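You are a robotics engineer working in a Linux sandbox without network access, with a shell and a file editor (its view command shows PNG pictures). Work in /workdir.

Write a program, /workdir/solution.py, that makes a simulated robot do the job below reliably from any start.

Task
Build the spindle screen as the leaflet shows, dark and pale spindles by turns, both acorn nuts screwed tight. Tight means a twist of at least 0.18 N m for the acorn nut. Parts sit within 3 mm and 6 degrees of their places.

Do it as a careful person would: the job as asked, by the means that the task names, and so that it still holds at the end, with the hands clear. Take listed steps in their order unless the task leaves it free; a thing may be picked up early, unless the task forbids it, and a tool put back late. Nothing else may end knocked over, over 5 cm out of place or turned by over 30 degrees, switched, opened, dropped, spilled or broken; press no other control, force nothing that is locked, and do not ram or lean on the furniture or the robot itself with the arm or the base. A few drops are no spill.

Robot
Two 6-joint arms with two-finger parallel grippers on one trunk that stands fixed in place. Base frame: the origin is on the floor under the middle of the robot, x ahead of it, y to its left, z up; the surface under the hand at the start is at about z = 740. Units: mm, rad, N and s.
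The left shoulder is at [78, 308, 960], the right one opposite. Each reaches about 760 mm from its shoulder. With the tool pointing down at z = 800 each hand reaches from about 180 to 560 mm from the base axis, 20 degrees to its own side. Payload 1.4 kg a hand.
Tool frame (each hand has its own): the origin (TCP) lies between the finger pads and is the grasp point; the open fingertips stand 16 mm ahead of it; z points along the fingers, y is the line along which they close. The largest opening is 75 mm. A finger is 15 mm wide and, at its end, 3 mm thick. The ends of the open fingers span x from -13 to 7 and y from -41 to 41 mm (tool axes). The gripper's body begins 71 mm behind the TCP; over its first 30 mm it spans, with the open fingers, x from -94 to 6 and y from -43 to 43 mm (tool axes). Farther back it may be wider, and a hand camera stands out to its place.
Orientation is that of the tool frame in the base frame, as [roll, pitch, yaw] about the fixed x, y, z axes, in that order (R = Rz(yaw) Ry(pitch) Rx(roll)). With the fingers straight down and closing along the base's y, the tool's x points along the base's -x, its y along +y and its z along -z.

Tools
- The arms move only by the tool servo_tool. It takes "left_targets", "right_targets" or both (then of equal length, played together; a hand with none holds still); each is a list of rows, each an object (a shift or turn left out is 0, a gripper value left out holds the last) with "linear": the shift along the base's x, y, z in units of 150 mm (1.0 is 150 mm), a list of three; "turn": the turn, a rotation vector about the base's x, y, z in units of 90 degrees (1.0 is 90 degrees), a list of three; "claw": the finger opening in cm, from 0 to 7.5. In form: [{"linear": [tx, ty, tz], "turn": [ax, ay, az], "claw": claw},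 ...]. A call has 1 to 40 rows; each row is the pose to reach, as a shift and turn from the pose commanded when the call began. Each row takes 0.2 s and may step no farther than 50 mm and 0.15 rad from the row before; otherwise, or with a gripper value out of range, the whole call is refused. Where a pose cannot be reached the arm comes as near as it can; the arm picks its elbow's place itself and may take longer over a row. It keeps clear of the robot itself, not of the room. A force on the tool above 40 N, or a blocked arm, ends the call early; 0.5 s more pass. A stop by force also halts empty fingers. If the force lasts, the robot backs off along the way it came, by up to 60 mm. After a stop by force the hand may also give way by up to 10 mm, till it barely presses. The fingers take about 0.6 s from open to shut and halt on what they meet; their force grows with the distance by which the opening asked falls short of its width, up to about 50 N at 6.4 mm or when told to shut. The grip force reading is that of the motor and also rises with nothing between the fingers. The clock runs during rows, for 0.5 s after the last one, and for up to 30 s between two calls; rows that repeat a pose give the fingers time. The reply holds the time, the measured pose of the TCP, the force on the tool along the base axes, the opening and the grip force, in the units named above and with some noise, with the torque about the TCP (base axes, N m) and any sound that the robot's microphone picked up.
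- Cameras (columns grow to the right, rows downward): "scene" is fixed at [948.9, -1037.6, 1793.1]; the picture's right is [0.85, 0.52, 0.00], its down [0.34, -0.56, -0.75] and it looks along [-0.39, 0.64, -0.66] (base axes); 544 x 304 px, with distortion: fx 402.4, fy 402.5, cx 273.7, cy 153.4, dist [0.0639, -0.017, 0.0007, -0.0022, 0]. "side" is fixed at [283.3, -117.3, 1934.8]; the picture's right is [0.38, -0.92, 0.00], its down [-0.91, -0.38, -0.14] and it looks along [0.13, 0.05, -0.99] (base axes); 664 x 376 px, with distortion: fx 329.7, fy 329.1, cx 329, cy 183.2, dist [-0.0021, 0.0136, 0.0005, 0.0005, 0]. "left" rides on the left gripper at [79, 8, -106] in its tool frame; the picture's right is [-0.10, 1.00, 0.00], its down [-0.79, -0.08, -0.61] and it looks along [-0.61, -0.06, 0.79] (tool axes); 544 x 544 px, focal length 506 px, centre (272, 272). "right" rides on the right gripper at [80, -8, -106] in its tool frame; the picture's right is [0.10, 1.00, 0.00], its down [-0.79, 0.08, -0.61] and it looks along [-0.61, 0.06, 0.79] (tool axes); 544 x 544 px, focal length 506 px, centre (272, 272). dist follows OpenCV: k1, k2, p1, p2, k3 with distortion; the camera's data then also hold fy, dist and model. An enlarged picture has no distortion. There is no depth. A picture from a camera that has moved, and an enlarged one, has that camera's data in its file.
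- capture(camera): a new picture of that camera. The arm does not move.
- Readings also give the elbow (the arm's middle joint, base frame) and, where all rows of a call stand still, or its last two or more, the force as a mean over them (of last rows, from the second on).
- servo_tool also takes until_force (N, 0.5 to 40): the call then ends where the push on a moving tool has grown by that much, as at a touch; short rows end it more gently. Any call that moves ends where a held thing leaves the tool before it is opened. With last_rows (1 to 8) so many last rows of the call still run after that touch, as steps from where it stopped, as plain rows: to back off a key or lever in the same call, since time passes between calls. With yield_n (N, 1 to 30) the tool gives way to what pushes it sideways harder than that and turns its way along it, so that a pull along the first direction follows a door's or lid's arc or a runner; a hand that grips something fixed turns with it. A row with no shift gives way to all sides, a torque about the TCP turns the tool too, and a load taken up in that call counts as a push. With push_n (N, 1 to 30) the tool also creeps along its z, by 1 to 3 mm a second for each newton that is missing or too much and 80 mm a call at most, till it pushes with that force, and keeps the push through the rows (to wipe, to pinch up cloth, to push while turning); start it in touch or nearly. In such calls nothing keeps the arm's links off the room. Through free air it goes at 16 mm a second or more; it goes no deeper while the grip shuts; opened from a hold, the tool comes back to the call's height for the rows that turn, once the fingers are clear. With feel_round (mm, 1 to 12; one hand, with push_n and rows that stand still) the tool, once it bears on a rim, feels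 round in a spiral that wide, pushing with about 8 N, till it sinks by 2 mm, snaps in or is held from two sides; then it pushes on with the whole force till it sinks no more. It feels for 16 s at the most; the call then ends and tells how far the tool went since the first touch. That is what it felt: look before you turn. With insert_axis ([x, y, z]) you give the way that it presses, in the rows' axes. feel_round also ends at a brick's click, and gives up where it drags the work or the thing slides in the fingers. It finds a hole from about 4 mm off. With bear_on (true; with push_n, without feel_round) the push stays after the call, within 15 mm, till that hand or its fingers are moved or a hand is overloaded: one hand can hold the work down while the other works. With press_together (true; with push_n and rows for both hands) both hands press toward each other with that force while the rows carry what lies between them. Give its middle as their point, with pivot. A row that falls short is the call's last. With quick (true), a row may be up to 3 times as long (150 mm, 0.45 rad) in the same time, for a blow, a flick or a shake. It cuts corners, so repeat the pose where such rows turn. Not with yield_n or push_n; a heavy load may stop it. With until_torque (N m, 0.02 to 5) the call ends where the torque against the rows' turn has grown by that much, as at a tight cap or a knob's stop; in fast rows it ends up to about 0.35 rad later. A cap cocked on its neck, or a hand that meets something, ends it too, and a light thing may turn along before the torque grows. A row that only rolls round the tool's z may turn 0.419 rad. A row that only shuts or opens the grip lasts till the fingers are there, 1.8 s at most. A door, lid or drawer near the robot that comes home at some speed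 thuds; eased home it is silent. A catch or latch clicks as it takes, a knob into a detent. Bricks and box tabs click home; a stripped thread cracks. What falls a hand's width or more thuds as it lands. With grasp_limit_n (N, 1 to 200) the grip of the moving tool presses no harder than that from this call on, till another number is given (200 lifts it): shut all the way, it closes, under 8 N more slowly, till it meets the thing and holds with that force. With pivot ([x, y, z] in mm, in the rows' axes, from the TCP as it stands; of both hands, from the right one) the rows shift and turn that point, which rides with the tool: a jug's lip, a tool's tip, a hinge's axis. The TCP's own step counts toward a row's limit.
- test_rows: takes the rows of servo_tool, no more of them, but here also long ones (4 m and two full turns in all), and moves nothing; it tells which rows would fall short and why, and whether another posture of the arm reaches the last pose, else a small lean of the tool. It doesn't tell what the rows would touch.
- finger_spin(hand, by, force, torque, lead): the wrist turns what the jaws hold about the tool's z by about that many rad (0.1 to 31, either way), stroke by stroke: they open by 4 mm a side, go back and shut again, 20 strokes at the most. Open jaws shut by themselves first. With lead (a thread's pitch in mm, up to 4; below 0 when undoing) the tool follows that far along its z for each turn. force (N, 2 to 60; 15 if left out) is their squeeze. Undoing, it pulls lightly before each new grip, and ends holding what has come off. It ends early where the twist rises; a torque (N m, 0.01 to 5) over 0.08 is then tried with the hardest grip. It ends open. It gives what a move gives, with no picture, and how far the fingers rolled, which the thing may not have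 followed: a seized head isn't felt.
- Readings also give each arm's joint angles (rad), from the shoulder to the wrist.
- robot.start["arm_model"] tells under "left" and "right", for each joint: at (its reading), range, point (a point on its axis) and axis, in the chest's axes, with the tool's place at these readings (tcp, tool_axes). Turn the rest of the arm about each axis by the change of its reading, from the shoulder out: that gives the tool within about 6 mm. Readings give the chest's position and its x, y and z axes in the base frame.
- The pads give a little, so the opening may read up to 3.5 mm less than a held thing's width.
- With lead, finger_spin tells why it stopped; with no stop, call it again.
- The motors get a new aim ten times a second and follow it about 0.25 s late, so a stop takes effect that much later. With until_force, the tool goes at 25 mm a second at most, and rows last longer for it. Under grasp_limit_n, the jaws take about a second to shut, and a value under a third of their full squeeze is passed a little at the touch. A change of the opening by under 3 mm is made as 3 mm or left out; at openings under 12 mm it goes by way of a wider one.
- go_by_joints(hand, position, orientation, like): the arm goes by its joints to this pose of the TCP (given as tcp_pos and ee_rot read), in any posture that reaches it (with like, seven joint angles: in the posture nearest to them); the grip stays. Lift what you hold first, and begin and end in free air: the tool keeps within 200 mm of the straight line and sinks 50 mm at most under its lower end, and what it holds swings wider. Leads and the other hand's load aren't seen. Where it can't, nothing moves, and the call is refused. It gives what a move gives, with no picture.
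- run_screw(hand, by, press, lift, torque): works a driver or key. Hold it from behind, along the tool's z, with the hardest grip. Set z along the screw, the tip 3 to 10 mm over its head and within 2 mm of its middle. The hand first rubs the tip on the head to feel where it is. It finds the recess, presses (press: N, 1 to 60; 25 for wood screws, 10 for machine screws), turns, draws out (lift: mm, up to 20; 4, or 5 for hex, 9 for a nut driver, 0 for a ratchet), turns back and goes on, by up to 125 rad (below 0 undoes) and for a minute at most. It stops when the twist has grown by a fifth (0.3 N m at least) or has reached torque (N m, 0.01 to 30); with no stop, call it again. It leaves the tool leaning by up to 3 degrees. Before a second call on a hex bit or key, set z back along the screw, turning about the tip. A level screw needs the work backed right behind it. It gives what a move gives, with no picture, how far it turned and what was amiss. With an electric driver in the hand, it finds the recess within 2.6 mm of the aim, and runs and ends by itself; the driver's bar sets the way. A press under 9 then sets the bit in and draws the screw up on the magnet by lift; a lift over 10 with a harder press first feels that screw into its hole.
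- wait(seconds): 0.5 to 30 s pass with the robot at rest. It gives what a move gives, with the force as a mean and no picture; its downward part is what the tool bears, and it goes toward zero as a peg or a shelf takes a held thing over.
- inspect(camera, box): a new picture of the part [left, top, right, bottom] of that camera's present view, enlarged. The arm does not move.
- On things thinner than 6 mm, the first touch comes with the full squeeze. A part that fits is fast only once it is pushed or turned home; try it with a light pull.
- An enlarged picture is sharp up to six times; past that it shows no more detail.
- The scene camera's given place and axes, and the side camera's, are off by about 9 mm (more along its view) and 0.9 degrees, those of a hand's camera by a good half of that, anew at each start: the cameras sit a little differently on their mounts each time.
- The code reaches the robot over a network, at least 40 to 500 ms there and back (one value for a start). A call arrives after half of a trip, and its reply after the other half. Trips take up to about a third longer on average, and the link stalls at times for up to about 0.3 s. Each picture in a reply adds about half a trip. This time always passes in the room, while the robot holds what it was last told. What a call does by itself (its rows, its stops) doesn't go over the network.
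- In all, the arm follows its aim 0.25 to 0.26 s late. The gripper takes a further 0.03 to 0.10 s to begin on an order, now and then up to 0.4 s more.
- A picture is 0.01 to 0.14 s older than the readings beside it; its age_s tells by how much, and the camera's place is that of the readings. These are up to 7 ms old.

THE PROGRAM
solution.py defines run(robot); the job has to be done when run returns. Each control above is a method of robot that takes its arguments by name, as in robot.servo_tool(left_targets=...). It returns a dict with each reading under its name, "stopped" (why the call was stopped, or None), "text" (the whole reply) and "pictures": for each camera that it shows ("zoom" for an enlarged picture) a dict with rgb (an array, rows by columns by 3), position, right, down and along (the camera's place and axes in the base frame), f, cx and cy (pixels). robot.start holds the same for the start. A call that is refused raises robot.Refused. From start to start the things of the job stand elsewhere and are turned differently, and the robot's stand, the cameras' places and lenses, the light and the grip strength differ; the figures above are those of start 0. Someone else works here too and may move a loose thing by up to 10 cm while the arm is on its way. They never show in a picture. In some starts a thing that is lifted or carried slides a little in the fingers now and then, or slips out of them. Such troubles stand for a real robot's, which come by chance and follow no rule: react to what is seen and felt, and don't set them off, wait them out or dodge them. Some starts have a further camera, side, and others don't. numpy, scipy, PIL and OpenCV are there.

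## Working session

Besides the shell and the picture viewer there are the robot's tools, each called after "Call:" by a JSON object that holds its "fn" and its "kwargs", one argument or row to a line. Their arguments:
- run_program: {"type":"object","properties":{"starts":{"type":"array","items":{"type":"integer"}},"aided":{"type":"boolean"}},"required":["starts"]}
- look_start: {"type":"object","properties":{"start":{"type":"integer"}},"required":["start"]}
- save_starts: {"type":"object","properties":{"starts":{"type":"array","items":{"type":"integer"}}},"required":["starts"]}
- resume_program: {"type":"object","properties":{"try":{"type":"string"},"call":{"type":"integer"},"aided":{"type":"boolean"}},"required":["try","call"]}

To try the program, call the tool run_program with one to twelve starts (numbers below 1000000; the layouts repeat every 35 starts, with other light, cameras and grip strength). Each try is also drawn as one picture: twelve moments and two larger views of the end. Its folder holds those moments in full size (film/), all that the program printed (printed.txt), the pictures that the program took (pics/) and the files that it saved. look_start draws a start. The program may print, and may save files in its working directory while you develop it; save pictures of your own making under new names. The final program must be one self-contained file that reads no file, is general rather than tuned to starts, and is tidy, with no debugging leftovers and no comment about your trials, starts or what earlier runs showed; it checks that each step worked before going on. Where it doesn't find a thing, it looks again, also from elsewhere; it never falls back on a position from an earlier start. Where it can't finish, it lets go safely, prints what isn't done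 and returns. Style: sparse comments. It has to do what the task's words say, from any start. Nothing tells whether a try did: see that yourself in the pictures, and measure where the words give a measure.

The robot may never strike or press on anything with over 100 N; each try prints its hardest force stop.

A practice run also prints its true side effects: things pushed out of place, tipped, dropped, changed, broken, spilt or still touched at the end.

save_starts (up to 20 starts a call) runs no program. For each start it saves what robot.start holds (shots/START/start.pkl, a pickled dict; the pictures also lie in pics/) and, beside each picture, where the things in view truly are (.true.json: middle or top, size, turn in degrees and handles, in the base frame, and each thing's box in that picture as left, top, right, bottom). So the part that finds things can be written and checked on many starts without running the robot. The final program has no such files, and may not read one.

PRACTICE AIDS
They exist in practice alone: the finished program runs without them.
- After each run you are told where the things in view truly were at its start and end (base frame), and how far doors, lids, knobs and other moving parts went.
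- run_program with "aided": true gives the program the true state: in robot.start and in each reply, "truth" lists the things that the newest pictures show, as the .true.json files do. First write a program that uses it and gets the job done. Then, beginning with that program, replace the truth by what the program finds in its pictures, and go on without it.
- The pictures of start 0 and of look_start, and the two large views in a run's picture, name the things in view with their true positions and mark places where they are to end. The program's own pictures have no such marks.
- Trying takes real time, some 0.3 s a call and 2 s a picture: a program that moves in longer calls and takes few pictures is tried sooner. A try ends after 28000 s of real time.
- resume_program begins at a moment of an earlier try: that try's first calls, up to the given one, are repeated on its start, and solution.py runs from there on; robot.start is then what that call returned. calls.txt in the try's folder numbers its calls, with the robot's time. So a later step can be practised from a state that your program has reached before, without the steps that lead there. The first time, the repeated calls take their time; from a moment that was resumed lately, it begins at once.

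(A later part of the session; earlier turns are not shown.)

```bash
cd /workdir; cat dev/src/5_motion.py
```

```text
# ---------------------------------------------------------------- moving and looking

def gaps(poses, balls, parts, cloud, walls):
    """For each pose, the least gap from its balls and solid parts to a cloud of balls and to solid walls."""
    distance, nearest = cKDTree(cloud[:, :3]).query(balls[..., :3], 3)
    gap = (np.min([(distance - cloud[nearest, 3]).min(-1)] + [wall.distance(balls[..., :3]) for wall in walls], 0)
           - balls[..., 3]).min(1)
    for T, solid in parts:
        X = apply(poses @ T, solid.points)
        gap = np.min([gap] + [wall.distance(X).min(1) for wall in walls], 0)
        lo, hi = X.min(1), X.max(1)
        near = cloud[((cloud[:, :3] > lo.min(0) - 80) & (cloud[:, :3] < hi.max(0) + 80)).all(1)]
        pad = near[:, 3:] + 30
        k, j = np.nonzero(((near[:, :3] + pad > lo[:, None]) & (near[:, :3] - pad < hi[:, None])).all(2))
        if len(k):
            back = inv(poses @ T)[k]
            local = np.einsum("nab,nb->na", back[:, :3, :3], near[j, :3]) + back[:, :3, 3]
            np.minimum.at(gap, k, solid.distance(local) - near[j, 3])
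    return gap


class Motion(World):
    """Moves that keep clear of what the world holds, and pictures that keep it up to date."""

    def __init__(self, robot):
        super().__init__(robot.start)
        self.robot, self.dead_ends = robot, []
        self.sizes = {name: np.array(picture["rgb"].shape[1::-1]) for name, picture in robot.start["pictures"].items()}
        self.wide = {name: View(name, robot.start["pictures"][name], camera) for name, camera in self.cameras.items()}

    def other(self, arm):
        return self.arms[arm is self.arms[0]]

    def call(self, control, **arguments):
        reply = getattr(self.robot, control)(**arguments)
        for arm in self.arms:
            arm.update(reply)
        return reply

    def send(self, commands, claw=None, **options):
        """Plays commanded poses, one a row. Gives whether they all ran."""
        count = max(len(poses) for poses in commands.values())
        for first in range(0, count, 24):
            rows, last = {}, {}
            for arm, poses in commands.items():
                poses = [poses[min(k, len(poses) - 1)] for k in range(first, min(first + 24, count))]
                changes = [difference(arm.command, T) for T in poses]
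                rows[arm.name + "_targets"] = [{"linear": list(c[:3] / 150), "turn": list(c[3:] / (np.pi / 2)),
                                                **({} if claw is None else {"claw": claw / 10})} for c in changes]
                last[arm] = poses[-1]
            reply = self.call("servo_tool", **rows, **options)
            halted = bool(reply["stopped"]) or "short by" in reply["text"]
            for arm in commands:
                arm.command = arm.reading if halted else last[arm]
            self.check_holds()
            if halted:
                return False
        return True

    def check_holds(self):
        for arm in self.arms:
            if arm.held and arm.opening < 4:
                body, arm.held = arm.held, None
                self.forget(body)
                self.claw([arm], 40)
                raise Trouble(f"the {body.name} slipped out of the fingers")

    def forget(self, body):
        body.place(None, body.world(), np.zeros(6))
        body.known = False

    def follow(self, paths, claw=None, step=22.0, free=True, **options):
        """Takes tools through true poses, in step. In free air, notes how far they rest from their commands."""
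        commands = {arm: [arm.command] for arm in paths}
        for stage in zip(*paths.values()):
            goals = {arm: shifted(arm.reading_for(T), arm.lag) for arm, T in zip(paths, stage)}
            count = int(max(way(commands[arm][-1], T) for arm, T in goals.items()) / step) + 1
            for arm, T in goals.items():
                commands[arm] += between(commands[arm][-1], T, count)
        done = self.send({arm: poses[claw is None:] + poses[-1:] for arm, poses in commands.items()}, claw, **options)
        for arm in paths if done and free else ():
            arm.lag = difference(arm.reading, arm.command)
        return done

    def nudge(self, arm, shift, step=8.0, **options):
        poses = line(arm.command, pose(shift) @ arm.command, step)
        return self.send({arm: poses + poses[-1:]}, **options)

    def claw(self, arms, opening, **options):
        self.send({arm: [arm.command] * 2 for arm in arms}, opening, **options)

    def steer(self, goals, point=(0, 0, 0), turn=(0, 0, 0), drop=False, **options):
        """Takes up part of the way to true poses; with friction in the joints, all of it would overshoot."""
        commands = {}
        for arm, goal in goals.items():
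            T = arm.world()
            lever = T[:3, :3] @ point
            shift = (apply(goal, point) - apply(T, point)) * (0.6, 0.6, 1 if drop else 0.7)
            spin = difference(T, goal)[3:] * turn
            poses = line(arm.command, shifted(arm.command, np.r_[shift - np.cross(spin, lever), spin]), 9)
            commands[arm] = poses + poses[-1:]
        return self.send(commands, **options)

    def settle(self, arm, goal, within=1.2, tries=5):
        for k in range(tries):
            off = difference(arm.world(), goal)
            askew = norm(off[3:]) > 1.2 * DEG
            if norm(off[:3]) < within and not askew or not self.steer({arm: goal}, turn=0.6 * askew):
                break
        return norm(difference(arm.world(), goal)[:3])

    def obstacles(self, arm, ignore=(), alone=False):
        clouds = [body.cloud() + (0, 0, 0, 10 * isinstance(body.parent, Arm)) for body in self.bodies
                  if body.present() and body.parent is not arm and body not in ignore]
        for body, height in [(self.plinth, ROD_TOP)] + [(rack, 90) for rack in self.racks.values()]:
            if not body.known:
                clouds.append(np.array([(x, y, TABLE + height - 25, 25) for x in range(330, 700, 30) for y in range(-570, 571, 30)]))
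        if not alone:
            clouds.append(self.other(arm).cloud() + (0, 0, 0, 8))
        return np.vstack(clouds + [TRUNK.cloud])

    def room(self, arm, poses, cloud, opening=None, load=None, floor=0.0):
        """For each tool pose, the least gap to anything and how far inside the arm's reach it lies."""
        poses = np.asarray(poses)
        reach, links = arm.reach(poses)
        hand = [(pose(), solid) for solid in (arm.fingers if opening is None else fingers_at(opening)) + [PALM]]
        carried = [(load.T, solid) for solid in load.solids] if load else []
        gap = gaps(poses, np.concatenate([links[:, 3:], arm.hand_balls(poses)], 1), hand + carried, cloud,
                   TRUNK.solids + [Box((-2000, -2000, 0), (2000, 2000, TABLE + floor))])
        # The robot keeps clear of its own body by its readings.
        near = poses[:, 0, 3] < 370
        if near.any():
            read = arm.reading_for(poses[near])
            gap[near] = np.minimum(gap[near], gaps(read, arm.hand_balls(read), hand, GUARD.cloud, GUARD.solids))
        # Poses like one that the arm has failed to get to are a last resort.
        for T in (T for owner, T in self.dead_ends if owner is arm):
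            like = (norm(poses[:, :3, 3] - T[:3, 3], axis=1) < 60) & ((poses * T)[:, :3, :3].sum((1, 2)) > 2.85)
            gap[like] = np.minimum(gap[like], 1.7)
        return np.minimum(gap, 25), reach

    def route(self, arm, goal, wanted=14.0):
        """A clear path: straight out from the start, through joint space, straight in to the goal."""
        start, cloud = arm.world(), self.obstacles(arm)
        (first, last), (start_reach, goal_reach) = self.room(arm, [start, goal], cloud, load=arm.held)
        least_reach = min(3, start_reach - 1, goal_reach - 1)

        def clear(path):
            if not path:
                return True
            gap, reach = self.room(arm, path, cloud, load=arm.held)
            p = np.array(path)[:, :3, 3]
            need = np.minimum(first + 0.12 * norm(p - start[:3, 3], axis=1),
                              last + 0.12 * norm(p - goal[:3, 3], axis=1))
            return (gap >= np.minimum(wanted, need - 2)).all() and (reach >= least_reach).all()

        def doors(T):
            ways = [raised(T, 25), backed(T, 45), raised(T, 60), backed(raised(T, 25), 70), raised(T, 110), backed(T, 130)]
            paths = [line(T, end, 12) for end in ways]
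            for k in range(8 if wanted < 10 else 0):
                aside = pose(rot(k * 45 * DEG * UP) @ (40, 0, 10)) @ T
                paths.append(line(T, aside, 12) + line(aside, raised(aside, 100), 12))
            return [[T]] + [[T] + path for path in paths if clear(path)]

        exits, entries = doors(start), doors(goal)
        pairs = sorted(itertools.product(exits, entries), key=lambda pair: len(pair[0]) + len(pair[1]))
        for k in range(len(pairs) + 150):
            out, back = pairs[k] if k < len(pairs) else pairs[self.random.integers(len(pairs))]
            postures = [arm.posture(out[-1]), arm.posture(back[-1])]
            if k >= len(pairs):
                via = np.average(postures, 0, self.random.uniform(0.1, 1, 2))
                via += self.random.normal((0, -0.2, -0.15, 0.1, 0, 0), (0.3, 0.25, 0.25, 0.3, 0.2, 0.3))
                postures.insert(1, np.clip(via, LOWEST + 0.1, HIGHEST - 0.1))
            middle = [T for a, b in zip(postures, postures[1:]) for T in arm.sweep(a, b)]
            if clear(middle[::3]) and clear(middle):
                return out[1:] + out[1:][-1:] + middle + back[:0:-1] + back[:1]
        return None

    def try_travel(self, arm, goal, opening=None):
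        """Goes to a pose, if there is a way. The fingers narrow before the way, and widen after it."""
        if opening is not None and opening < arm.opening - 3:
            self.claw([arm], opening)
        path = self.route(arm, goal)
        if path is None and not self.is_parked(self.other(arm)) and not self.other(arm).held:
            self.park(self.other(arm))
            path = self.route(arm, goal)
        path = path or self.route(arm, goal, 7.0)
        if path is None:
            note("NO WAY", arm.name, goal[:3, 3])
            self.dead_ends.append((arm, goal))
            return False
        self.go_along(arm, path)
        if opening is not None and opening > arm.opening + 3:
            self.claw([arm], opening)
        return True

    def travel(self, arm, goal, opening=None):
        if not self.try_travel(arm, goal, opening):
            raise Trouble(f"there is no clear way for the {arm.name} arm")

    def go_along(self, arm, path):
        """Follows a path, and backs off along it if stopped."""
        passed = [arm.world()] + path
        if not self.follow({arm: path}):
            k = np.argmin([way(arm.world(), T) for T in passed])
            note("STOPPED", arm.name, k, len(path), arm.world()[:3, 3], np.degrees(arm.posture(arm.world())))
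            self.dead_ends.append((arm, passed[min(k + 2, len(path))]))
            self.follow({arm: passed[max(k - 6, 0):k + 1][::-1]})
            raise Trouble(f"the {arm.name} arm was stopped on its way")

    @staticmethod
    def rest_pose(arm):
        return tool_pose((200, arm.side * 560, 1000), arm.side * 1.1, 0.2)

    def is_parked(self, arm):
        return norm(difference(arm.world(), self.rest_pose(arm))[:3]) < 60

    def park(self, arm):
        if not self.is_parked(arm):
            if not arm.held and arm.squeeze > 10 and arm.opening > 4:
                self.claw([arm], min(arm.opening + 18, 75))
            path = self.route(arm, self.rest_pose(arm)) or self.route(arm, self.rest_pose(arm), 5.0)
            if path is None:
                raise Trouble(f"the {arm.name} arm can't get clear")
            self.go_along(arm, path)

    def stand_clear(self):
        """Parks the empty hands; one may have to go before the other can."""
        empty = [arm for arm in self.arms if not arm.held]
        for arm in empty:
            with suppress(Trouble):
                self.park(arm)
        for arm in empty:
            self.park(arm)

    def snap(self, arm):
        picture = self.robot.capture(camera=arm.name)["pictures"][arm.name]
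        arm.read(camera_pose(picture) @ inv(arm.mount))
        return View(arm.name, picture, arm.camera)

    def zoom(self, name, points):
        u = self.wide[name].project(np.array(points, float))[0]
        lo, hi = np.clip(u.min(0), 0, self.sizes[name] - 20), np.clip(u.max(0), 20, self.sizes[name])
        picture = self.robot.inspect(camera=name, box=[int(v) for v in (*lo, *hi)])["pictures"]["zoom"]
        return View(name, picture, self.cameras[name])

    def look(self, arm):
        view = self.snap(arm)
        if not arm.calibrated and arm.opening > 70:
            arm.calibrated = self.calibrate_camera(arm, view)
        return self.study(view) if all(body.known for body in self.bodies) else self.explore(view)

    def viewpoint(self, arm, point, distance, turn=0.0, slope=50.0, alone=False):
        """A tool pose whose camera sees the point, from about that far, that way round and that steeply."""
        ray = np.array([-np.sin(30 * DEG), 0, np.cos(30 * DEG)])
        poses, costs = [], []
        for far, swing, lean in itertools.product((1, 1.2, 1.45, 1.8, 2.3), range(-100, 101, 20), range(-20, 51, 10)):
            T = tool_pose((0, 0, 0), arm.bearing(point) + swing * DEG, lean * DEG)
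            T[:3, 3] = point - T[:3, :3] @ (far * distance * ray + arm.mount[:3, 3])
            poses.append(T)
            costs.append(3 * np.log(far) + abs(swing - turn) / 40 + abs(60 - lean - slope) / 25)
        poses, costs = np.array(poses), np.array(costs)
        k = arm.reach(poses)[0] > 12
        k &= ~TRUNK.platform.hides(apply(poses, arm.mount[None, :3, 3])[:, 0], point - (20, 0, 0))
        gap = self.room(arm, poses[k], self.obstacles(arm, alone=alone), 75, arm.held)[0] if k.any() else [0]
        return poses[k][np.argmin(costs[k] + 100 * (gap < 22))] if max(gap) >= 22 else None

    def look_at(self, arm, point, distance=260.0, turn=0.0, slope=50.0):
        for _ in range(0 if arm.held else 3):
            T = self.viewpoint(arm, point, distance, turn, slope, alone=not self.other(arm).held)
            if T is None:
                break
            if self.room(arm, [T], self.obstacles(arm), 75)[0][0] < 20:
                self.park(self.other(arm))
            if self.try_travel(arm, T, 75):
                return self.look(arm)
        return {}
```

```bash
cd /workdir; sed -n 1,420p dev/src/6_job.py
```

```text
# ---------------------------------------------------------------- taking and placing

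class Grips:
    """The ways to hold one kind of part: tool poses in its frame, with a cost for each."""

    def __init__(self, width, turns, ways):
        self.width, self.opening = width, width + 16
        self.turns = np.array([flat(0, 0, 2 * np.pi * k / turns, 0) for k in range(turns)])
        self.poses = self.turns @ np.array([tool_pose(at, 0, lean * DEG) for at, lean, _ in ways])[:, None]
        self.costs = np.array([[cost] for _, _, cost in ways])


RAIL_WAYS = [((x, 0, 21), lean, abs(x) / 20 + abs(lean - 10) / 25) for x in range(-63, 64, 21) for lean in range(-20, 51, 10)]
SPINDLE_GRIPS = Grips(15, 24, [((0, 0, z), lean, abs(lean - 25) / 30 + (z - 44) / 15)
                               for z in (44, 58) for lean in range(-30, 61, 10)])
ROD_GRIPS = Grips(10, 24, [((0, 0, z), lean, abs(lean - 40) / 15 + (z - 130) / 40)
                           for z in (130, 145, 160, 175) for lean in range(10, 61, 10)])
GRIPS = {"dark spindle": SPINDLE_GRIPS, "pale spindle": SPINDLE_GRIPS,
         "nut": Grips(27, 24, [((0, 0, 21), lean, abs(lean - 10) / 20) for lean in range(-40, 51, 10)]),
         "pierced rail": Grips(26, 2, RAIL_WAYS), "inlaid rail": Grips(34, 2, RAIL_WAYS)}


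def is_rail(body):
    return "rail" in body.name


class Handling(Motion):
    """Takes parts up, and sets them down or into their seats."""

    failures = 0

    def worth(self, arm, poses, opening, ignore=(), rises=(0, 25), sight=None):
        """How freely the hand can work at these poses; not at all below zero."""
        shape, poses = poses.shape[:-2], poses.reshape(-1, 4, 4)
        worth = np.min([arm.reach(raised(poses, rise))[0] for rise in rises], 0) / 3
        cloud = self.obstacles(arm, ignore, alone=True)
        for rise in rises:
            k = worth > 0
            if k.any():
                worth[k] = np.minimum(worth[k], 2 * self.room(arm, raised(poses[k], rise), cloud, opening, floor=-3)[0] - 3)
        worth = np.minimum(worth, 10) * (1 - 0.07 * np.abs(arm.posture(poses)[:, 5]))
        if sight is not None:
            eyes = apply(raised(poses, 30), arm.mount[None, :3, 3])[:, 0]
            worth *= np.where(TRUNK.platform.hides(eyes, sight - (12, 0, 0)), 0.05, 1)
        return (worth * self.random.uniform(1 - 0.3 * min(self.failures, 2), 1, len(worth))).reshape(shape)

    def plan(self, bodies, site, rises=(0, 25), enough=0.0):
        """The arm, part and tool pose that best bring one of these parts to the site, if any can."""
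        grips, best, choice = GRIPS[bodies[0].name], -99, None
        for arm in self.arms:
            there = self.worth(arm, site @ grips.poses, grips.opening, bodies[:1] * (len(bodies) == 1), rises).max(1)
            useful = np.flatnonzero(there > 0)
            for body in bodies if len(useful) and not arm.held else ():
                sources = body.world() @ grips.poses[useful]
                here = self.worth(arm, sources, grips.opening, [body], sight=body.at(0, 0, 15))
                least = np.minimum(here, there[useful, None])
                merit = np.where(least > enough, least + 0.1 * (here + there[useful, None]) - grips.costs[useful], -99)
                if merit.max() > best:
                    best, choice = merit.max(), (arm, body, sources.reshape(-1, 4, 4)[merit.argmax()])
        note("plan", bodies[0], best, choice and (choice[0].name, (inv(choice[1].world()) @ choice[2])[:3, 2:].T.ravel().round(2).tolist()))
        return choice

    def target(self, arm, site, rises=(0, 25)):
        """The best tool pose that has the held part at the site."""
        grips = GRIPS[arm.held.name]
        poses = site @ grips.turns @ inv(arm.held.T)
        worth = self.worth(arm, poses, grips.opening, rises=rises)
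        return poses[worth.argmax()] if worth.max() > -3 else None

    def door(self, arm, T, ignore, opening):
        """A pose from which the hand can slide straight to T."""
        doors = [backed(raised(T, 15), 35), raised(T, 45), backed(T, 45), T @ pose((35, 0, -25)), raised(T, 25),
                 backed(T, 25), pose((20, 0, 30)) @ T]
        cloud, merits = self.obstacles(arm, ignore, alone=True), []
        for k, door in enumerate(doors):
            gap, reach = self.room(arm, line(T, door, 8), cloud, opening, floor=-3)
            merits.append(min(gap.min(), reach.min() / 2, 8) + 0.1 * min(gap[-1], 14) - 0.3 * k)
        return doors[np.argmax(merits)]

    def make_way(self, arm, stance):
        if self.room(arm, [stance, raised(stance, 60)], self.other(arm).cloud() + (0, 0, 0, 50), floor=-99)[0].min() < 20:
            self.park(self.other(arm))

    def close_in(self, arm, body, stance, opening, ignore):
        """Brings the fingers to a pose on a part, looking twice on the way."""
        known_at, door = body.world(), self.door(arm, stance, ignore, opening)
        self.travel(arm, door, opening)
        for share in (0.6, 1):
            there = self.look(arm)
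            change = body.world() @ inv(known_at)
            goal = change @ stance if is_rail(body) else pose(apply(change, stance[:3, 3]), stance[:3, :3])
            note("seen", there.get(body), body.doubt(arm, (0, 0, 20)), difference(stance, goal))
            if way(stance, goal) > 15:
                raise Trouble(f"the {body.name} has been moved")
            if not there.get(body, self.failures) and self.failures < 3:
                raise Trouble(f"the {body.name} is not where it was", body)
            if not self.follow({arm: [shifted(goal, (1 - share) * difference(stance, door))]}, step=10):
                raise Trouble(f"the hand was stopped at the {body.name}", body)
        off = self.settle(arm, goal)
        note("settled", off, difference(arm.world(), goal))
        if off > 5:
            raise Trouble(f"the hand does not get to the {body.name}", body)

    def take(self, arm, body, stance):
        grips, root = GRIPS[body.name], body.root()
        self.make_way(arm, stance)
        self.close_in(arm, body, stance, grips.opening, [body])
        self.claw([arm], 0, grasp_limit_n=200)
        note("opening", arm.opening, arm.force)
        if abs(arm.opening - grips.width) > 4.5:
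            self.claw([arm], grips.opening)
            raise Trouble(f"the fingers missed the {body.name}", body)
        arm.held = body
        body.attach(arm)
        self.centre_in_fingers(body)
        if root is not body:
            self.jostle(root)
        self.look(arm)
        start = arm.world()
        for rise in (6, 13, 24):
            self.steer({arm: raised(start, rise)}, body.T[:3, 3], drop=True)
        note("lifted", difference(start, arm.world()), arm.force, arm.opening)

    @staticmethod
    def jostle(body):
        body.root().loosen(spread(0.7, 0, 0, 0.25))

    def centre_in_fingers(self, body):
        """Shut fingers bring a part midway between their pads and square to them."""
        T = body.T
        if is_rail(body):
            R = rot(np.cross(T[:3, 1] * np.sign(T[1, 1]), (0, 1, 0)))
        else:
            R = rot(np.cross(T[:3, 2], T[:3, 2] * (1, 0, 1)))
        body.T = pose((R @ T[:3, 3]) * (1, 0, 1), R @ T[:3, :3])
        body.loosen(spread(0.4, 0.5, 0.7, 0.3) * (1 + 10 * norm(rotvec(R))))

    def aim(self, arm, site, tool):
        """The tool pose, near the given one, that has the held part at the site."""
        T = tool @ arm.held.T
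        if is_rail(arm.held):
            R = site[:3, :3] @ rot(np.pi * UP * (site[:3, 0] @ T[:3, 0] < 0))
        else:
            axis = np.cross(T[:3, 2], site[:3, 2])
            R = rot(unit(axis) * np.arctan2(norm(axis), T[:3, 2] @ site[:3, 2])) @ T[:3, :3]
        return pose(site[:3, 3], R) @ inv(arm.held.T)

    def miss(self, arm, goal):
        """How far the held part's foot or ends are beside and above where the goal has them."""
        points = apply(arm.held.T, [(x, 0, 0) for x in ((-ROD_X, ROD_X) if is_rail(arm.held) else (0,))])
        off = apply(arm.world(), points) - apply(goal, points)
        return norm(off[:, :2], axis=1).max(), off[:, 2].mean()

    def descend(self, arm, goal, height, level=False):
        turn = 0.6 if level else 0.5 * is_rail(arm.held) * (np.abs(arm.held.world()[:3, 1]) + UP)
        self.steer({arm: raised(goal, height)}, arm.held.T[:3, 3], turn, drop=True)
        note("   down", height, *self.miss(arm, goal), arm.force)

    def let_go(self, arm, holder, place, sd):
        body, arm.held = arm.held, None
        body.put(holder, place, sd)
        self.claw([arm], GRIPS[body.name].opening)
        self.follow({arm: [self.door(arm, arm.world(), [body], arm.opening)]}, step=10)

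    def set_down(self, arm, site, stance):
        body = arm.held
        self.make_way(arm, stance)
        self.travel(arm, raised(stance, 26))
        self.look(arm)
        goal = self.aim(arm, site, stance)
        for height in (18, 9):
            self.descend(arm, goal, height, level=True)
        idle = arm.force[2]
        for _ in range(8):
            if self.miss(arm, goal)[1] > -2 and arm.force[2] - idle < 5:
                self.nudge(arm, -3.5 * UP)
        note("set down", *self.miss(arm, goal), arm.force)
        self.let_go(arm, None, flat(*body.at()[:2], yaw_of(body.world())), spread(2, 0.05, 0.03, 0.7))
        if not self.look(arm).get(body):
            raise Trouble(f"the {body.name} is not where it was put", body)

    def watch(self, arm, holder, turns):
        """Looks at the held part and at what it goes into; the other hand looks, too, where the part hides that."""
        body, helper = arm.held, self.other(arm)
        before = body.T
        looks = [self.look(arm)]
        for turn in turns if "spindle" not in body.name else ():
            ends = [body.at(x, 0, -15) for x in ((-ROD_X, ROD_X) if is_rail(body) else (0,))]
            looks.append(self.look_at(helper, max(ends, key=lambda p: p[1] * helper.side), 200, turn * helper.side, 25))
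        note("in hand", difference(before, body.T), "doubt", body.doubt(holder, (ROD_X * is_rail(body), 0, 0)))
        if turns and not any(there.get(kin) for there in looks for kin in self.family(holder.root())):
            raise Trouble(f"the {holder.name} is not where it was", holder.root())
        if not any(there.get(body) for there in looks):
            raise Trouble(f"the {body.name} has moved in the fingers", body)

    def insert(self, arm, holder, seat, stance, mouth):
        """Lowers the held part into its seat, which it enters at the height of the mouth. Gives the height left."""
        body = arm.held
        allowed = 2.0 if is_rail(body) else 1.3

        def goal():
            return self.aim(arm, holder.world() @ seat, stance)

        aside, height = self.miss(arm, goal())
        if is_rail(body) and aside < 4 and height < mouth:
            return self.lower_home(arm, goal(), height, arm.force[2])
        self.make_way(arm, stance)
        self.travel(arm, raised(goal(), mouth + 19))
        for attempt in range(5):
            self.watch(arm, holder, (-60, 10) if attempt == 0 else (-50 + 20 * attempt,))
            if way(arm.world(), raised(goal(), mouth + 19)) > 40:
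                raise Trouble(f"the {holder.name} has been moved")
            for _ in range(2):
                if norm(difference(arm.world(), goal())[3:]) > 1.2 * DEG or self.miss(arm, goal())[0] > 4:
                    self.descend(arm, goal(), mouth + 19, level=True)
            self.descend(arm, goal(), mouth + 13)
            self.descend(arm, goal(), mouth + 8)
            self.watch(arm, holder, ())
            for above in (3.5, 3, 2.5):
                self.descend(arm, goal(), mouth + above)
                aside, height = self.miss(arm, goal())
                if aside < allowed or height < mouth + 1:
                    break
            if aside < allowed:
                idle, inside = arm.force[2], mouth - (4.5 if mouth > 9 else 3)
                for _ in range(12):
                    if height > inside and arm.force[2] - idle < 4.5:
                        self.nudge(arm, np.r_[0, 0, -4 if height > mouth + 1 else -2.5])
                        height = self.miss(arm, goal())[1]
                        note("   push", *self.miss(arm, goal()), arm.force)
                if height <= inside:
                    return self.lower_home(arm, goal(), height, idle)
                note("MISSED")
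                self.jostle(holder)
            self.descend(arm, goal(), mouth + 19)
        raise Trouble(f"the {body.name} does not go in")

    def lower_home(self, arm, goal, height, idle):
        """Lowers an entered part till it all but rests; where it catches on a ledge, shakes it from side to side."""
        shakes = 0
        for _ in range(45):
            caught = arm.force[2] - idle > 7
            if height < 1.5 or caught and (height < 3 or shakes == 4):
                break
            if caught:
                shakes += 1
                ways = [rot(k * 45 * DEG * UP) @ (sign * (2.5 + 0.7 * shakes), 0, 1) for k in (0, 2, 1, 3) for sign in (1, -1)]
                self.send({arm: [pose(shift) @ arm.command for shift in ways for _ in range(2)] + [arm.command] * 2})
                note("   SHAKE", *self.miss(arm, goal), arm.force)
            elif height > 34:
                self.descend(arm, goal, max(height - 12, 28))
            else:
                self.nudge(arm, -np.clip(height - 0.7, 1.5, 4) * UP)
                note("   home", *self.miss(arm, goal), arm.force)
            height = self.miss(arm, goal)[1]
        if arm.force[2] - idle > 4:
            self.nudge(arm, 3 * UP)
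        note("   left", height)
        return height


# ---------------------------------------------------------------- making room

class Arranging(Handling):
    """Brings the plinth to where both hands can work on it, and the loose parts out of its way."""

    @staticmethod
    def footprint(body, poses):
        return Grid.cover(apply(T, body.points) for T in poses)

    def free_table(self, bodies, keep_out=False):
        """For each cell, how far it is from these bodies and from the table's edge."""
        taken = Grid.cover(apply(body.world(), body.points) for body in bodies if body.present())
        return np.minimum(Grid.distance(taken | keep_out), Grid.distance(~self.table_top()) + 8)

    @staticmethod
    def gap_at(free, body, poses):
        x, y = body.points[:, :2].max(0)
        rim = [(a, b, 0) for a in np.linspace(-x, x, int(x / 8) + 2) for b in np.linspace(-y, y, int(y / 12) + 2)]
        return Grid.read(free, apply(np.array(poses), rim)).min(1)

    def stow(self, body, keep_out=False, toward=None):
        """Puts a rail or a nut down where it is out of the way and easy to take up."""
        free = self.free_table([other for other in self.loose if other is not body and other.parent is None], keep_out)
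        here, holder = body.world(), next((arm for arm in self.arms if arm.held is body), None)
        yaws = yaw_of(here) + wrap(np.arange(60, 121, 6) * DEG - yaw_of(here), np.pi) if is_rail(body) else [0]
        sites = np.array([flat(x, y, yaw) for x in range(240, 490, 8) for y in range(-460, 461, 20) for yaw in yaws])
        gap, (x, y) = self.gap_at(free, body, sites), sites[:, :2, 3].T
        wish = here[:2, 3] if toward is None else (here[:2, 3] + toward[:2, 3]) / 2
        cost = (np.hypot(x - wish[0], y - wish[1]) / 150 + np.maximum(36 - gap, 0) / 6 + np.maximum(270 - x, 0) / 30
                + (np.abs(y) / 200 + 3 * np.abs(sites[:, 0, 0]) if is_rail(body) else 0) + 99 * (gap < 18))
        for _ in range(12):
            k = cost.argmin()
            if cost[k] > 90:
                break
            cost += 3 * (np.hypot(x - x[k], y - y[k]) < 60)
            if not holder and (choice := self.plan([body], sites[k])):
                self.take(*choice)
                holder = choice[0]
            if holder and (stance := self.target(holder, sites[k])) is not None:
                note("STOW", body, sites[k][:2, 3], np.degrees(yaw_of(sites[k])), gap[k])
                return self.set_down(holder, sites[k], stance)
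        raise Trouble(f"there is no place for the {body.name}")

    def clear_away(self, keep_out, spared=None):
        for body in sorted([self.pierced, self.inlaid, *self.nuts], key=lambda body: (is_rail(body), body.at()[0])):
            if body.parent is None and body is not spared and self.gap_at(Grid.distance(keep_out), body, [body.world()])[0] < 14:
                self.stow(body, keep_out)

    def draw_out(self, rail):
        """Hooks shut fingers behind a rail that lies too close to the robot's platform, and pulls it forward."""
        out = rail.world()[:3, 1] * np.sign(rail.world()[0, 1])
        pull = (240 - rail.at()[0]) * out
        self.clear_away(self.footprint(rail, line(rail.world(), pose(pull + 12 * out) @ rail.world())), rail)
        tilts, poses = np.arange(10, 51, 10) * DEG, []
        for tilt, turn, lean in itertools.product(tilts, (0, np.pi), (0, 15 * DEG)):
            behind = rail.points[:, 1].max() + 7 * np.tan(tilt) + 4.5 / np.cos(tilt) + 1.5
            tip = pose(rail.at(0, 0, RAIL_HEIGHT - 7) - behind * out, rot(np.cross(UP, out) * tilt))
            poses.append(tip @ tool_pose((0, 0, 0), yaw_of(rail.world()) + turn, lean) @ pose((0, 0, -16)))
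        worth = np.array([self.worth(arm, np.array(poses), 0, [rail], (0,)) for arm in self.arms]) - np.repeat(tilts, 4) * 4
        side, k = np.unravel_index(worth.argmax(), worth.shape)
        arm = self.arms[side]
        note("DRAW", arm.name, k, worth.max())
        self.make_way(arm, poses[k])
        self.close_in(arm, rail, poses[k], 0, [])
        self.follow({arm: line(arm.world(), pose(pull + 3 * out - 2 * UP) @ arm.world(), 5)}, free=False)
        note("   drawn", arm.force)
        rail.put(None, pose(pull) @ rail.world(), spread(5, 0.05, 0.03, 3))
        upright = pose(arm.world()[:3, 3] + 50 * UP + 25 * out, rot(np.cross(out, UP) * tilts[k // 4]) @ poses[k][:3, :3])
        self.follow({arm: [pose(-6 * out) @ arm.world(), pose(15 * UP - 6 * out) @ arm.world(), upright]}, step=10)
        if not self.confirm(rail):
            raise Trouble("the rail is not where it was drawn to", rail)
        note("   now", rail.at(), np.degrees(yaw_of(rail.T)))

    def strain(self, sites):
        """By how many mm these places of the plinth are too far for comfort."""
        sites, limits = np.array(sites), []
        for arm in self.arms:
            rods, holes = (norm(apply(sites, [(-x, 0, 0), (x, 0, 0)])[..., :2] - arm.foot[:2, 3], axis=2) for x in (ROD_X, HOLES[-1]))
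            limits += [rods.min(1) - 440, holes.max(1) - 625]
        return np.max(limits + [sites[:, 0, 3] - 462, 200 * np.abs(sites[:, 0, 0]) - 70], 0)

    def rod_stance(self, arm, x, path):
        """A grip on a rod that serves all along the plinth's path."""
        grips = pose((x, 0, 0)) @ ROD_GRIPS.poses
        worth = self.worth(arm, path[0] @ grips, 32)
        for T in (path[len(path) // 2], path[-1]):
            worth[worth > 0] = np.minimum(worth[worth > 0], self.worth(arm, T @ grips[worth > 0], 32, self.family(self.plinth)))
            if worth.max() <= 0:
                return None
        return grips.reshape(-1, 4, 4)[np.where(worth > 0, worth - ROD_GRIPS.costs, -99).argmax()]

    @staticmethod
    def arms_apart(path, holds):
        for T in path if len(holds) == 2 else ():
            a, b = (arm.link_balls(T @ grip) for arm, grip in holds.items())
            if (norm(a[:, None, :3] - b[:, :3], axis=2) - a[:, 3:] - b[:, 3]).min() < 75:
                return False
        return True

    def best_path(self, paths, costs, rods):
        """The cheapest of the plinth's paths that keeps off the racks and that the hands can follow."""
        fixed = self.free_table(self.racks.values())
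        movable = [self.free_table([body]) for body in self.loose[1:] if body.parent is None and body not in self.racks.values()]
        least = min(10, self.gap_at(fixed, self.plinth, paths[0][:1])[0] - 3)
        for k, path in enumerate(paths):
            gap = self.gap_at(fixed, self.plinth, path)
            costs[k] += (max(40 - gap[-1], 0) * 2 + 999 * (gap.min() < least)
                         + sum(12 * (self.gap_at(free, self.plinth, path[-1:])[0] < 28) for free in movable))
        for _ in range(10):
            k = np.argmin(costs)
            if costs[k] < 900:
                holds = {arm: self.rod_stance(arm, x, paths[k]) for arm, x in rods(k).items()}
                if all(grip is not None for grip in holds.values()) and self.arms_apart(paths[k], holds):
                    return paths[k], holds
                costs += 40 * np.array([way(path[-1], paths[k][-1]) < 50 for path in paths])
        return None

    def plan_carry(self):
        here = self.plinth.world()
        yaws = yaw_of(here) + wrap(np.arange(75, 106, 5) * DEG - yaw_of(here), np.pi)
        sites = np.array([flat(x, y, yaw) for x in range(360, 461, 10) for y in range(-120, 121, 15) for yaw in yaws])
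        sites = sites[self.strain(sites) < -3]
        costs = np.maximum(self.strain(sites), -25) + 40 * np.abs(sites[:, 0, 0]) + np.array([way(here, T) for T in sites]) / 8
        return self.best_path([[here] + between(here, T, 8) for T in sites], costs,
                              lambda k: {arm: ROD_X * arm.side * np.sign(sites[k][1, 0]) for arm in self.arms})

    def plan_drag(self):
        """With one rod out of reach, the plinth is pulled by the other, and trails."""
        here = self.plinth.world()
        x = -ROD_X * np.sign(here[0, 0])
        paths, costs, arms = [], [], []
        for arm, end in itertools.product(self.arms, itertools.product(range(290, 470, 20), range(0, 280, 20))):
            path, tail = [here], apply(here, (-1.1 * x, 0, 0))
            for rod in np.linspace(apply(here, (x, 0, 0)), (end[0], end[1] * arm.side, TABLE), 13)[1:]:
                ahead = unit(rod - tail)
                tail = rod - 2.1 * ROD_X * ahead
                path.append(flat(*(rod - ROD_X * ahead)[:2], np.arctan2(ahead[1] * x, ahead[0] * x)))
            far = norm(apply(path[-1], (-x, 0, 0))[:2] - self.other(arm).foot[:2, 3])
            paths, costs, arms = paths + [path], costs + [max(far - 560, 0) + way(here, path[-1]) / 10], arms + [arm]
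        return self.best_path(paths, np.array(costs), lambda k: {arms[k]: x})

    def bring_plinth(self, slack=8):
        for _ in range(6):
            if self.strain([self.plinth.world()])[0] < slack:
                return
            path, holds = self.plan_carry() or self.plan_drag() or (None, None)
            if path is None:
                break
            note("MOVE", path[0][:2, 3], np.degrees(yaw_of(path[0])), path[-1][:2, 3], np.degrees(yaw_of(path[-1])), len(holds))
            self.clear_away(self.footprint(self.plinth, path) | Grid.grown(self.footprint(self.plinth, path[-1:]), 10))
            if way(self.plinth.world(), path[0]) < 15:
                self.carry(path, holds)
        raise Trouble("the plinth can't be brought within reach")

    def carry(self, path, holds):
        """Lifts the plinth a little by one rod or both, and takes it along the path."""
        for arm in self.arms:
            if arm not in holds:
                self.park(arm)
```

```bash
cd /workdir; sed -n 420,800p dev/src/6_job.py
```

```text
                self.park(arm)
        for arm, grip in holds.items():
            self.make_way(arm, self.plinth.world() @ grip)
        for arm, grip in holds.items():
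            self.close_in(arm, self.plinth, self.plinth.world() @ grip, 32, [])
        self.claw(holds, 0, grasp_limit_n=200)
        note("rods", [arm.opening for arm in holds], [arm.force for arm in holds])
        grips = {arm: inv(self.plinth.world()) @ arm.world() for arm in holds}
        done = all(abs(arm.opening - 9) < 4 for arm in holds)
        stages = [line(self.plinth.world(), raised(self.plinth.world(), 14), 5), [raised(T, 14) for T in path[1:]],
                  line(raised(path[-1], 14), raised(path[-1], -1), 3)]
        for stage in stages:
            done = done and self.follow({arm: [T @ grip for T in stage] for arm, grip in grips.items()}, step=10, free=False)
            note("   carry", done, [fmt6(difference(stage[-1] @ grip, arm.world())) for arm, grip in grips.items()], [arm.force for arm in holds], [arm.opening for arm in holds])
        rods = [apply(arm.world() @ inv(grip), (0, 0, 0)) for arm, grip in grips.items()]
        first = next(iter(grips))
        yaw = yaw_of(first.world() @ inv(grips[first]))
        self.plinth.put(None, flat(*np.mean(rods, 0)[:2], yaw), spread(4, 0.05, 0.03, 1.5) * (1 if len(holds) == 2 else 4))
        self.claw(holds, 32)
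        self.follow({arm: [self.door(arm, arm.world(), [], 32)] for arm in holds}, step=10)
        if not self.confirm(self.plinth):
            raise Trouble("the plinth is not where it was put", self.plinth)
        note("   now", self.plinth.at(), np.degrees(yaw_of(self.plinth.T)))

    def confirm(self, body):
        """Whether a part is where it is thought to be, or near there, seen from up to three sides."""
        point = body.at(0, 0, 20)
        for arm, turn in itertools.islice(zip(itertools.cycle(self.nearest_first(point)), (0, 0, -50, 50)), 3 + any(arm.held for arm in self.arms)):
            if self.look_at(arm, body.at(0, 0, 20), 300, turn * arm.side, 55).get(body):
                return True
        return False

    def nearest_first(self, point):
        return sorted(self.arms, key=lambda arm: -arm.side * point[1])


# ---------------------------------------------------------------- the job

class Builder(Arranging):
    def survey(self):
        if not all(self.is_parked(arm) for arm in self.arms):
            self.follow({arm: [tool_pose((*arm.world()[:2, 3], 1015), 0, 0.35), self.rest_pose(arm)] for arm in self.arms}, step=30)
        for name in sorted(self.cameras, reverse=True):
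            self.explore(self.zoom(name, corners((130, -600, TABLE), (780, 600, TABLE))))
        for arm in self.arms:
            racks = [rack.at() for rack in self.racks.values() if rack.known and rack.at()[1] * arm.side > 0]
            self.look_at(arm, racks[0] if racks else np.array([480, 350 * arm.side, TABLE]), 300)
            self.look_at(arm, self.plinth.at(0, 0, 40) if self.plinth.known else np.array([520, 0, TABLE]), 330)
            self.look_at(arm, np.array([260, 0, TABLE]), 300, -50 * arm.side, 60)
            if self.plinth.known:
                self.look_at(arm, self.plinth.at(0, 0, 40), 220, -50 * arm.side, 35)
            for nut in self.nuts:
                if nut.known and self.nearest_first(nut.at())[0] is arm and not self.confirm(nut):
                    self.forget(nut)
            self.park(arm)
        self.find_missing()

    def find_missing(self):
        """Searches for the parts whose place is unknown: around where they were, then all over the table."""
        spots = [(x, y) for x in (290, 520, 200) for y in (0, 280, -280, 500, -500)]
        for body in [body for body in self.bodies if not body.known]:
            note("MISSING", body, body.at())
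            near = [body.at()[:2]] * 2 if body.at()[2] else []
            for k, spot in enumerate(near + spots + spots):
                point = np.r_[spot, TABLE]
                if not body.known and k == 0:
                    for name in self.cameras:
                        self.explore(self.zoom(name, point + corners((-300, -300, 0), (300, 300, 100))))
                if not body.known:
                    arm = self.nearest_first(point)[0]
                    arm = self.other(arm) if arm.held else arm
                    self.look_at(arm, point, 330, self.random.uniform(-50, 50), 65)
                if body.known and self.confirm(body):
                    break
                self.forget(body)
            else:
                raise Trouble(f"the {body.name} can't be found")
            note("FOUND", body, body.at())

    def fetch(self, bodies, site, rises):
        """Gets one of these parts into a hand that can bring it to the site. Gives the arm and its pose there."""
        loose = "spindle" not in bodies[0].name
        for attempt in range(4):
            # Where the only grip is a cramped one, the part is first moved to a freer place.
            enough = 2.0 if loose and attempt == 0 and self.failures < 3 else 0.0
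            arm = next((arm for arm in self.arms if arm.held), None)
            if arm is None and (choice := self.plan(bodies, site, rises, enough)):
                self.take(*choice)
                arm = choice[0]
            if arm and arm.held in bodies and (stance := self.target(arm, site, rises)) is not None:
                return arm, stance
            if arm:
                self.put_back(arm)
            elif is_rail(bodies[0]) and bodies[0].at()[0] < 232:
                self.draw_out(bodies[0])
            elif loose:
                self.stow(bodies[0], toward=site)
        raise Trouble(f"no hand can bring the {bodies[0].name} to its place")

    def put_back(self, arm):
        body = arm.held
        if "spindle" not in body.name:
            return self.stow(body)
        for rack, (x, y) in itertools.product(self.racks.values(), SLOTS):
            seat = pose((x, y, PIN))
            if rack.known and all(way(pose(other.T[:3, 3]), seat) > 9 for other in self.riders(rack)):
                if (stance := self.target(arm, rack.world() @ seat, (0, 30))) is not None:
                    return self.stand(arm, rack, seat, stance)
        raise Trouble(f"there is no place for the {body.name}")

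    def stand(self, arm, holder, seat, stance):
        spindle = arm.held
        self.insert(arm, holder, seat, stance, PIN)
        self.jostle(holder)
        self.let_go(arm, holder, seat, self.SEATED)
        there = self.look(arm)
        note("stands", there.get(spindle), spindle.T[:3, 3] - seat[:3, 3], np.degrees(tilt_of(spindle.T)))
        if not there.get(spindle) or not self.sits(spindle, seat):
            raise Trouble(f"the {spindle.name} does not stand in its hole", spindle)

    @staticmethod
    def sits(body, seat):
        ends = [(x, 0, 0) for x in ((-ROD_X, ROD_X) if is_rail(body) else (0,))]
        return np.abs(apply(body.T, ends) - apply(seat, ends))[:, 2].max() < 2.5 and tilt_of(body.T) < 5 * DEG

    def fill(self, holder, seat, shade):
        there = [spindle for spindle in self.riders(holder) if norm(spindle.T[:2, 3] - seat[:2, 3]) < 9]
        if there and self.sits(there[0], seat):
            return
        spare = [spindle for spindle in self.spindles if shade in spindle.name and spindle.root() is not self.plinth]
        arm, stance = self.fetch(there or spare, holder.world() @ seat, (0, 30))
        self.stand(arm, holder, seat, stance)

    def check_row(self, holder, places):
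        """Sees that all spindles of a row still stand, and fills any gap."""
        for seat, shade in places:
            self.fill(holder, seat, shade)
        unseen = [body for body in self.riders(holder) if body in self.spindles]
        for arm in itertools.islice(itertools.cycle(self.arms[::-1] if self.is_parked(self.arms[0]) else self.arms), 4):
            there = self.look_at(arm, np.mean([spindle.at(0, 0, 40) for spindle in unseen], 0), 330, self.random.uniform(-20, 20), 35)
            unseen = [spindle for spindle in unseen if not there.get(spindle)]
            note("ROW", len(unseen))
            if not unseen:
                return
        raise Trouble(f"a {unseen[0].name} is missing from its row", unseen[0])

    def fit_rail(self, rail, level):
        seat, mouth = pose(level * UP), ROD_TOP - level
        if rail.parent is self.plinth and self.sits(rail, seat):
            return
        arm, stance = self.fetch([rail], self.plinth.world() @ seat, (0, mouth / 2, mouth + 20))
        height = max(self.insert(arm, self.plinth, seat, stance, mouth), 0)
        self.jostle(self.plinth)
        sd = np.array([0.5, 0.5, 3 + height / 2, 0.5 * DEG, (1 + height / 12) * DEG, 0.15 * DEG])
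        self.let_go(arm, self.plinth, raised(seat, height / 2), sd)
        helper = self.other(arm)
        seen = [self.look_at(helper, rail.at() + (0, aside * helper.side, 0), distance, 0, 25).get(rail)
                for aside, distance in ((0, 330), (130, 220))]
        note("lies", height, seen, difference(seat, rail.T))
        if not any(seen) or not self.sits(rail, seat):
            raise Trouble(f"the {rail.name} is not down on the spindles", rail)

    def nut_on(self, x):
        return next((nut for nut in self.nuts if nut.parent is self.plinth and abs(nut.T[0, 3] - x) < 9), None)

    def fit_nut(self, x):
        """Sets a nut on its rod and runs it down. Tightened alone, it would lever the rail's other end up."""
        seat = pose((x, 0, THREAD_START))
        if self.nut_on(x) is None:
            spare = [nut for nut in self.nuts if nut.parent is not self.plinth]
            side = self.plinth.at(x, 0, 0) - self.plinth.at()
            spare.sort(key=lambda nut: (not isinstance(nut.parent, Arm), -nut.at() @ side))
            arm, stance = self.fetch(spare[:1 + self.failures], self.plinth.world() @ seat, (0, 25))
            self.insert(arm, self.plinth, raised(seat, -2), stance, ROD_TOP - THREAD_START + 2)
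            self.let_go(arm, self.plinth, seat, spread(0.3, 0.5, 1, 0))
        nut = self.nut_on(x)
        for _ in range(3):
            if self.measure_nut(nut) < NUT_HOME + 2.0:
                return
            self.screw(nut, NUT_HOME + 1.0)
        raise Trouble("the nut does not go down the thread", nut)

    def measure_nut(self, nut):
        nut.loosen(spread(0.1, 1.5, 0.3, 0))
        looks = [self.look_at(arm, nut.at(), 200, turn, 20) for arm, turn in zip(self.nearest_first(nut.at())[:1] * 2, (-20, 20))
                 if nut.T[2, 3] < THREAD_START - 2]
        note("nut", [there.get(nut) for there in looks], nut.T[:3, 3].round(2).tolist(), difference(pose(UPPER_LEVEL * UP), self.inlaid.T))
        if looks and not any(there.get(nut) for there in looks):
            raise Trouble("the nut is not on its rod", nut)
        return nut.T[2, 3]

    def tighten(self):
        """Makes one nut snug, then tightens both by turns till neither goes on any more."""
        for k, x in enumerate(itertools.islice(itertools.cycle((ROD_X, -ROD_X)), 7)):
            if self.nut_on(x) is None:
                self.fit_nut(x)
            turned = self.screw(self.nut_on(x), snug=k == 0)
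            note("TIGHT", x, np.degrees(turned))
            if k >= 2 and turned < 45 * DEG:
                return
        raise Trouble("the nuts do not stay tight")

    @staticmethod
    def nut_grip(nut, heading, lean, lower=0.0):
        return tool_pose(nut.at() + (22 + 4 * lean - lower) * UP, heading, lean)

    def plan_strokes(self, arm, nut):
        """The lean of the hand and the headings, clockwise, through which it can turn the nut."""
        headings, options = arm.bearing(nut.at()) + np.arange(115, -116, -5) * DEG, []
        for lean in np.arange(10, 41, 10) * DEG:
            poses = np.array([self.nut_grip(nut, h, lean, nut.T[2, 3] - NUT_HOME) for h in headings])
            fine = self.worth(arm, poses, NUT_OPENING, [nut], (0, 12)) > 1.5
            runs = [(min(len(list(itertools.takewhile(bool, fine[k:]))), 34), -abs(k - 6), k) for k in range(len(fine))]
            count, _, k = max(runs)
            options.append((count - 10 * lean, lean, headings[k:k + count]))
        _, lean, arc = max(options, key=lambda option: option[0])
        if len(arc) < 8:
            raise Trouble("there is no room to turn the nut")
        return lean, arc

    def screw(self, nut, height=None, snug=False):
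        """Turns a nut, stroke by stroke, down to a height or else till it is snug or tight. Gives the angle turned."""
        arm = self.nearest_first(nut.at())[0]
        lean, arc = self.plan_strokes(arm, nut)
        note("SCREW", np.degrees(lean), len(arc))
        grip, middle = partial(self.nut_grip, nut, lean=lean), arc[len(arc) // 2]

        def heading():
            return middle + wrap(yaw_of(arm.world()) + np.pi - middle)

        def swing(to):
            headings = np.linspace(heading(), to, int(abs(to - heading()) / 0.25) + 2)[1:]
            if not self.follow({arm: [grip(h) for h in headings]}, NUT_OPENING, 60, quick=True):
                raise Trouble("the hand was stopped at the nut", nut)

        self.make_way(arm, grip(middle))
        self.close_in(arm, nut, grip(middle), NUT_OPENING, [nut])
        turned, tight = 0.0, False
        for count in range(1, 30 if height else 12):
            left = (nut.T[2, 3] - height) / PITCH * 2 * np.pi if height else np.inf
            if tight or left < 0.4:
                break
            swing(arc[0])
            self.settle(arm, grip(arc[0]), 2.0, 2)
            span = min(arc[0] - arc[-1], left)
            angles = np.linspace(0, span, int(span / 0.125) + 2)[1:]
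            lead = PITCH / (2 * np.pi) * (4 if nut.T[2, 3] > THREAD_START - 0.7 else 1)
            done = self.follow({arm: [grip(arc[0] - a, lower=lead * a) for a in angles]}, 0, 29, False,
                               grasp_limit_n=40, until_torque=0.2 if snug else 0.33)
            note("   stroke", done, turned / 6.28, arm.opening, arm.twist, arm.force, np.degrees(arc[0] - heading()))
            if abs(arm.opening - 26) > 4:
                self.claw([arm], NUT_OPENING)
                raise Trouble("the nut is not between the fingers", nut)
            angle = max(arc[0] - heading(), 0)
            turned += angle
            nut.T = raised(nut.T, -PITCH * angle / (2 * np.pi))
            nut.loosen(spread(0, 0.2, 0, 0))
            if done and nut.T[2, 3] > NUT_HOME + 1.5:
                arm.free_twists.append(arm.twist)
            tight = (not done or self.net_twist(arm) > 0.28) and (snug or self.resists(arm))
            if count % 3 == 0:
                swing(middle)
                self.jostle(nut)
                self.look(arm)
                note("   look", nut.T[:3, 3].round(2).tolist())
        swing(middle)
        self.jostle(nut)
        self.follow({arm: [self.door(arm, arm.world(), [nut], NUT_OPENING)]}, step=10)
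        if not tight and not height:
            raise Trouble("the nut does not get tight", nut)
        return turned

    @staticmethod
    def net_twist(arm):
        """The twist on the nut, less the wrist's friction as it showed while the nut ran free."""
        return arm.twist - np.percentile(arm.free_twists, 80)

    def resists(self, arm):
        """Winds the wrist up against a held nut. Gives whether it bore well over the twist that counts as tight."""
        most = 0.0
        for angle in [4.5] + [2.5] * 12:
            if most < TIGHT + 0.14:
                self.send({arm: [shifted(arm.command, np.r_[0, 0, 0, -angle * DEG * UP])] * 3})
                most = max(most, self.net_twist(arm))
                note("   proof", arm.twist, self.net_twist(arm), arm.force)
        return most > TIGHT + 0.11

    def steps(self):
        yield "finding the parts", self.survey
        yield "bringing the plinth within reach", self.bring_plinth
        for row, holder, top, shades, rail, level in (("lower", self.plinth, PLINTH_TOP, ("dark", "pale"), self.pierced, LOWER_LEVEL),
                                                      ("upper", self.pierced, RAIL_HEIGHT, ("pale", "dark"), self.inlaid, UPPER_LEVEL)):
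            places = [(pose((x, 0, top - PIN)), shades[k % 2]) for k, x in enumerate(HOLES)]
            for k in (0, 6, 2, 4, 1, 3, 5):
                yield f"spindle {k + 1} of the {row} row", partial(self.fill, holder, *places[k])
            yield f"checking the {row} row", partial(self.check_row, holder, places)
            yield f"the {rail.name}", partial(self.fit_rail, rail, level)
        yield "the first nut", partial(self.fit_nut, -ROD_X)
        yield "the second nut", partial(self.fit_nut, ROD_X)
        yield "tightening the nuts", self.tighten
        yield "checking the screen", self.check_screen
        yield "clearing the hands", self.stand_clear

    def check_screen(self):
        for body in self.nuts + [self.inlaid]:
            body.loosen(spread(0.1, 1, 0.3, 0))
        seen = set()
        for arm, (aside, distance) in itertools.product(self.arms, ((0, 330), (150, 220))):
            point = self.plinth.at(0, 0, 130 + aside / 3) + (0, aside * arm.side, 0)
            seen |= {body for body, there in self.look_at(arm, point, distance, -12 * self.failures, 22).items() if there}
        places = {self.pierced: LOWER_LEVEL, self.inlaid: UPPER_LEVEL, self.nuts[0]: NUT_HOME, self.nuts[1]: NUT_HOME}
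        note("CHECK", [nut.T[2, 3].round(2) for nut in self.nuts], difference(pose(UPPER_LEVEL * UP), self.inlaid.T), difference(pose(LOWER_LEVEL * UP), self.pierced.T))
        for body in self.spindles + list(places):
            if body not in seen or body in places and not self.sits(body, pose(places[body] * UP)):
                raise Trouble(f"the {body.name} is not seen in its place")

    def give_up(self):
        """Puts down what the hands hold, in its place if that can be done, and takes them away."""
        for arm in self.arms:
            with suppress(Trouble, self.robot.Refused):
                if arm.held:
                    self.put_back(arm)
        for arm in self.arms:
            with suppress(Trouble, self.robot.Refused):
                if arm.held:
                    self.nudge(arm, (TABLE - arm.held.at()[2]) * UP, until_force=6)
                    self.let_go(arm, None, arm.held.world(), self.STANDING)
        with suppress(Trouble, self.robot.Refused):
            self.stand_clear()

    def recover(self, trouble):
        for arm in self.arms:
            if arm.held and (self.failures % 2 == 0 or getattr(trouble, "suspect", None) is arm.held):
                self.put_back(arm)
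        self.stand_clear()
        suspect = getattr(trouble, "suspect", None)
        for body in dict.fromkeys([suspect.root(), suspect]) if suspect else ():
            if body.present() and not isinstance(body.parent, Arm) and not self.confirm(body):
                self.forget(body)
        # A trouble that keeps coming back may lie in a part that was mistaken.
        for body in [self.pierced, self.inlaid, *self.nuts] if self.failures == 3 else ():
            if body.known and body.parent is None:
                self.forget(body)
        self.find_missing()
        if self.riders(self.plinth) and not any(arm.held for arm in self.arms):
            self.bring_plinth(slack=30)

    def persist(self, step):
        """Does a step, sorting out what went wrong between tries."""
        trouble, self.dead_ends = None, []
        for self.failures in range(7):
            try:
                if trouble:
                    self.recover(trouble)
                return step()
            except (Trouble, ValueError, self.robot.Refused) as error:
                note("TROUBLE", repr(error), "" if isinstance(error, Trouble) else __import__("traceback").format_exc())
                trouble = error
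        raise Trouble(str(trouble))


def run(robot):
    builder = Builder(robot)
    steps = list(builder.steps())
    for k, (name, step) in enumerate(steps):
        try:
            builder.persist(step)
        except Trouble as trouble:
            builder.give_up()
            print(f"Stopped at {name}: {trouble}. Not done: {', '.join(name for name, _ in steps[k:])}.")
            return
    print("The screen is built and both nuts are tight.")


def fmt6(v):
    return v[:3].round(1).tolist(), np.degrees(v[3:]).round(1).tolist()


def note(*values):
    pass
```

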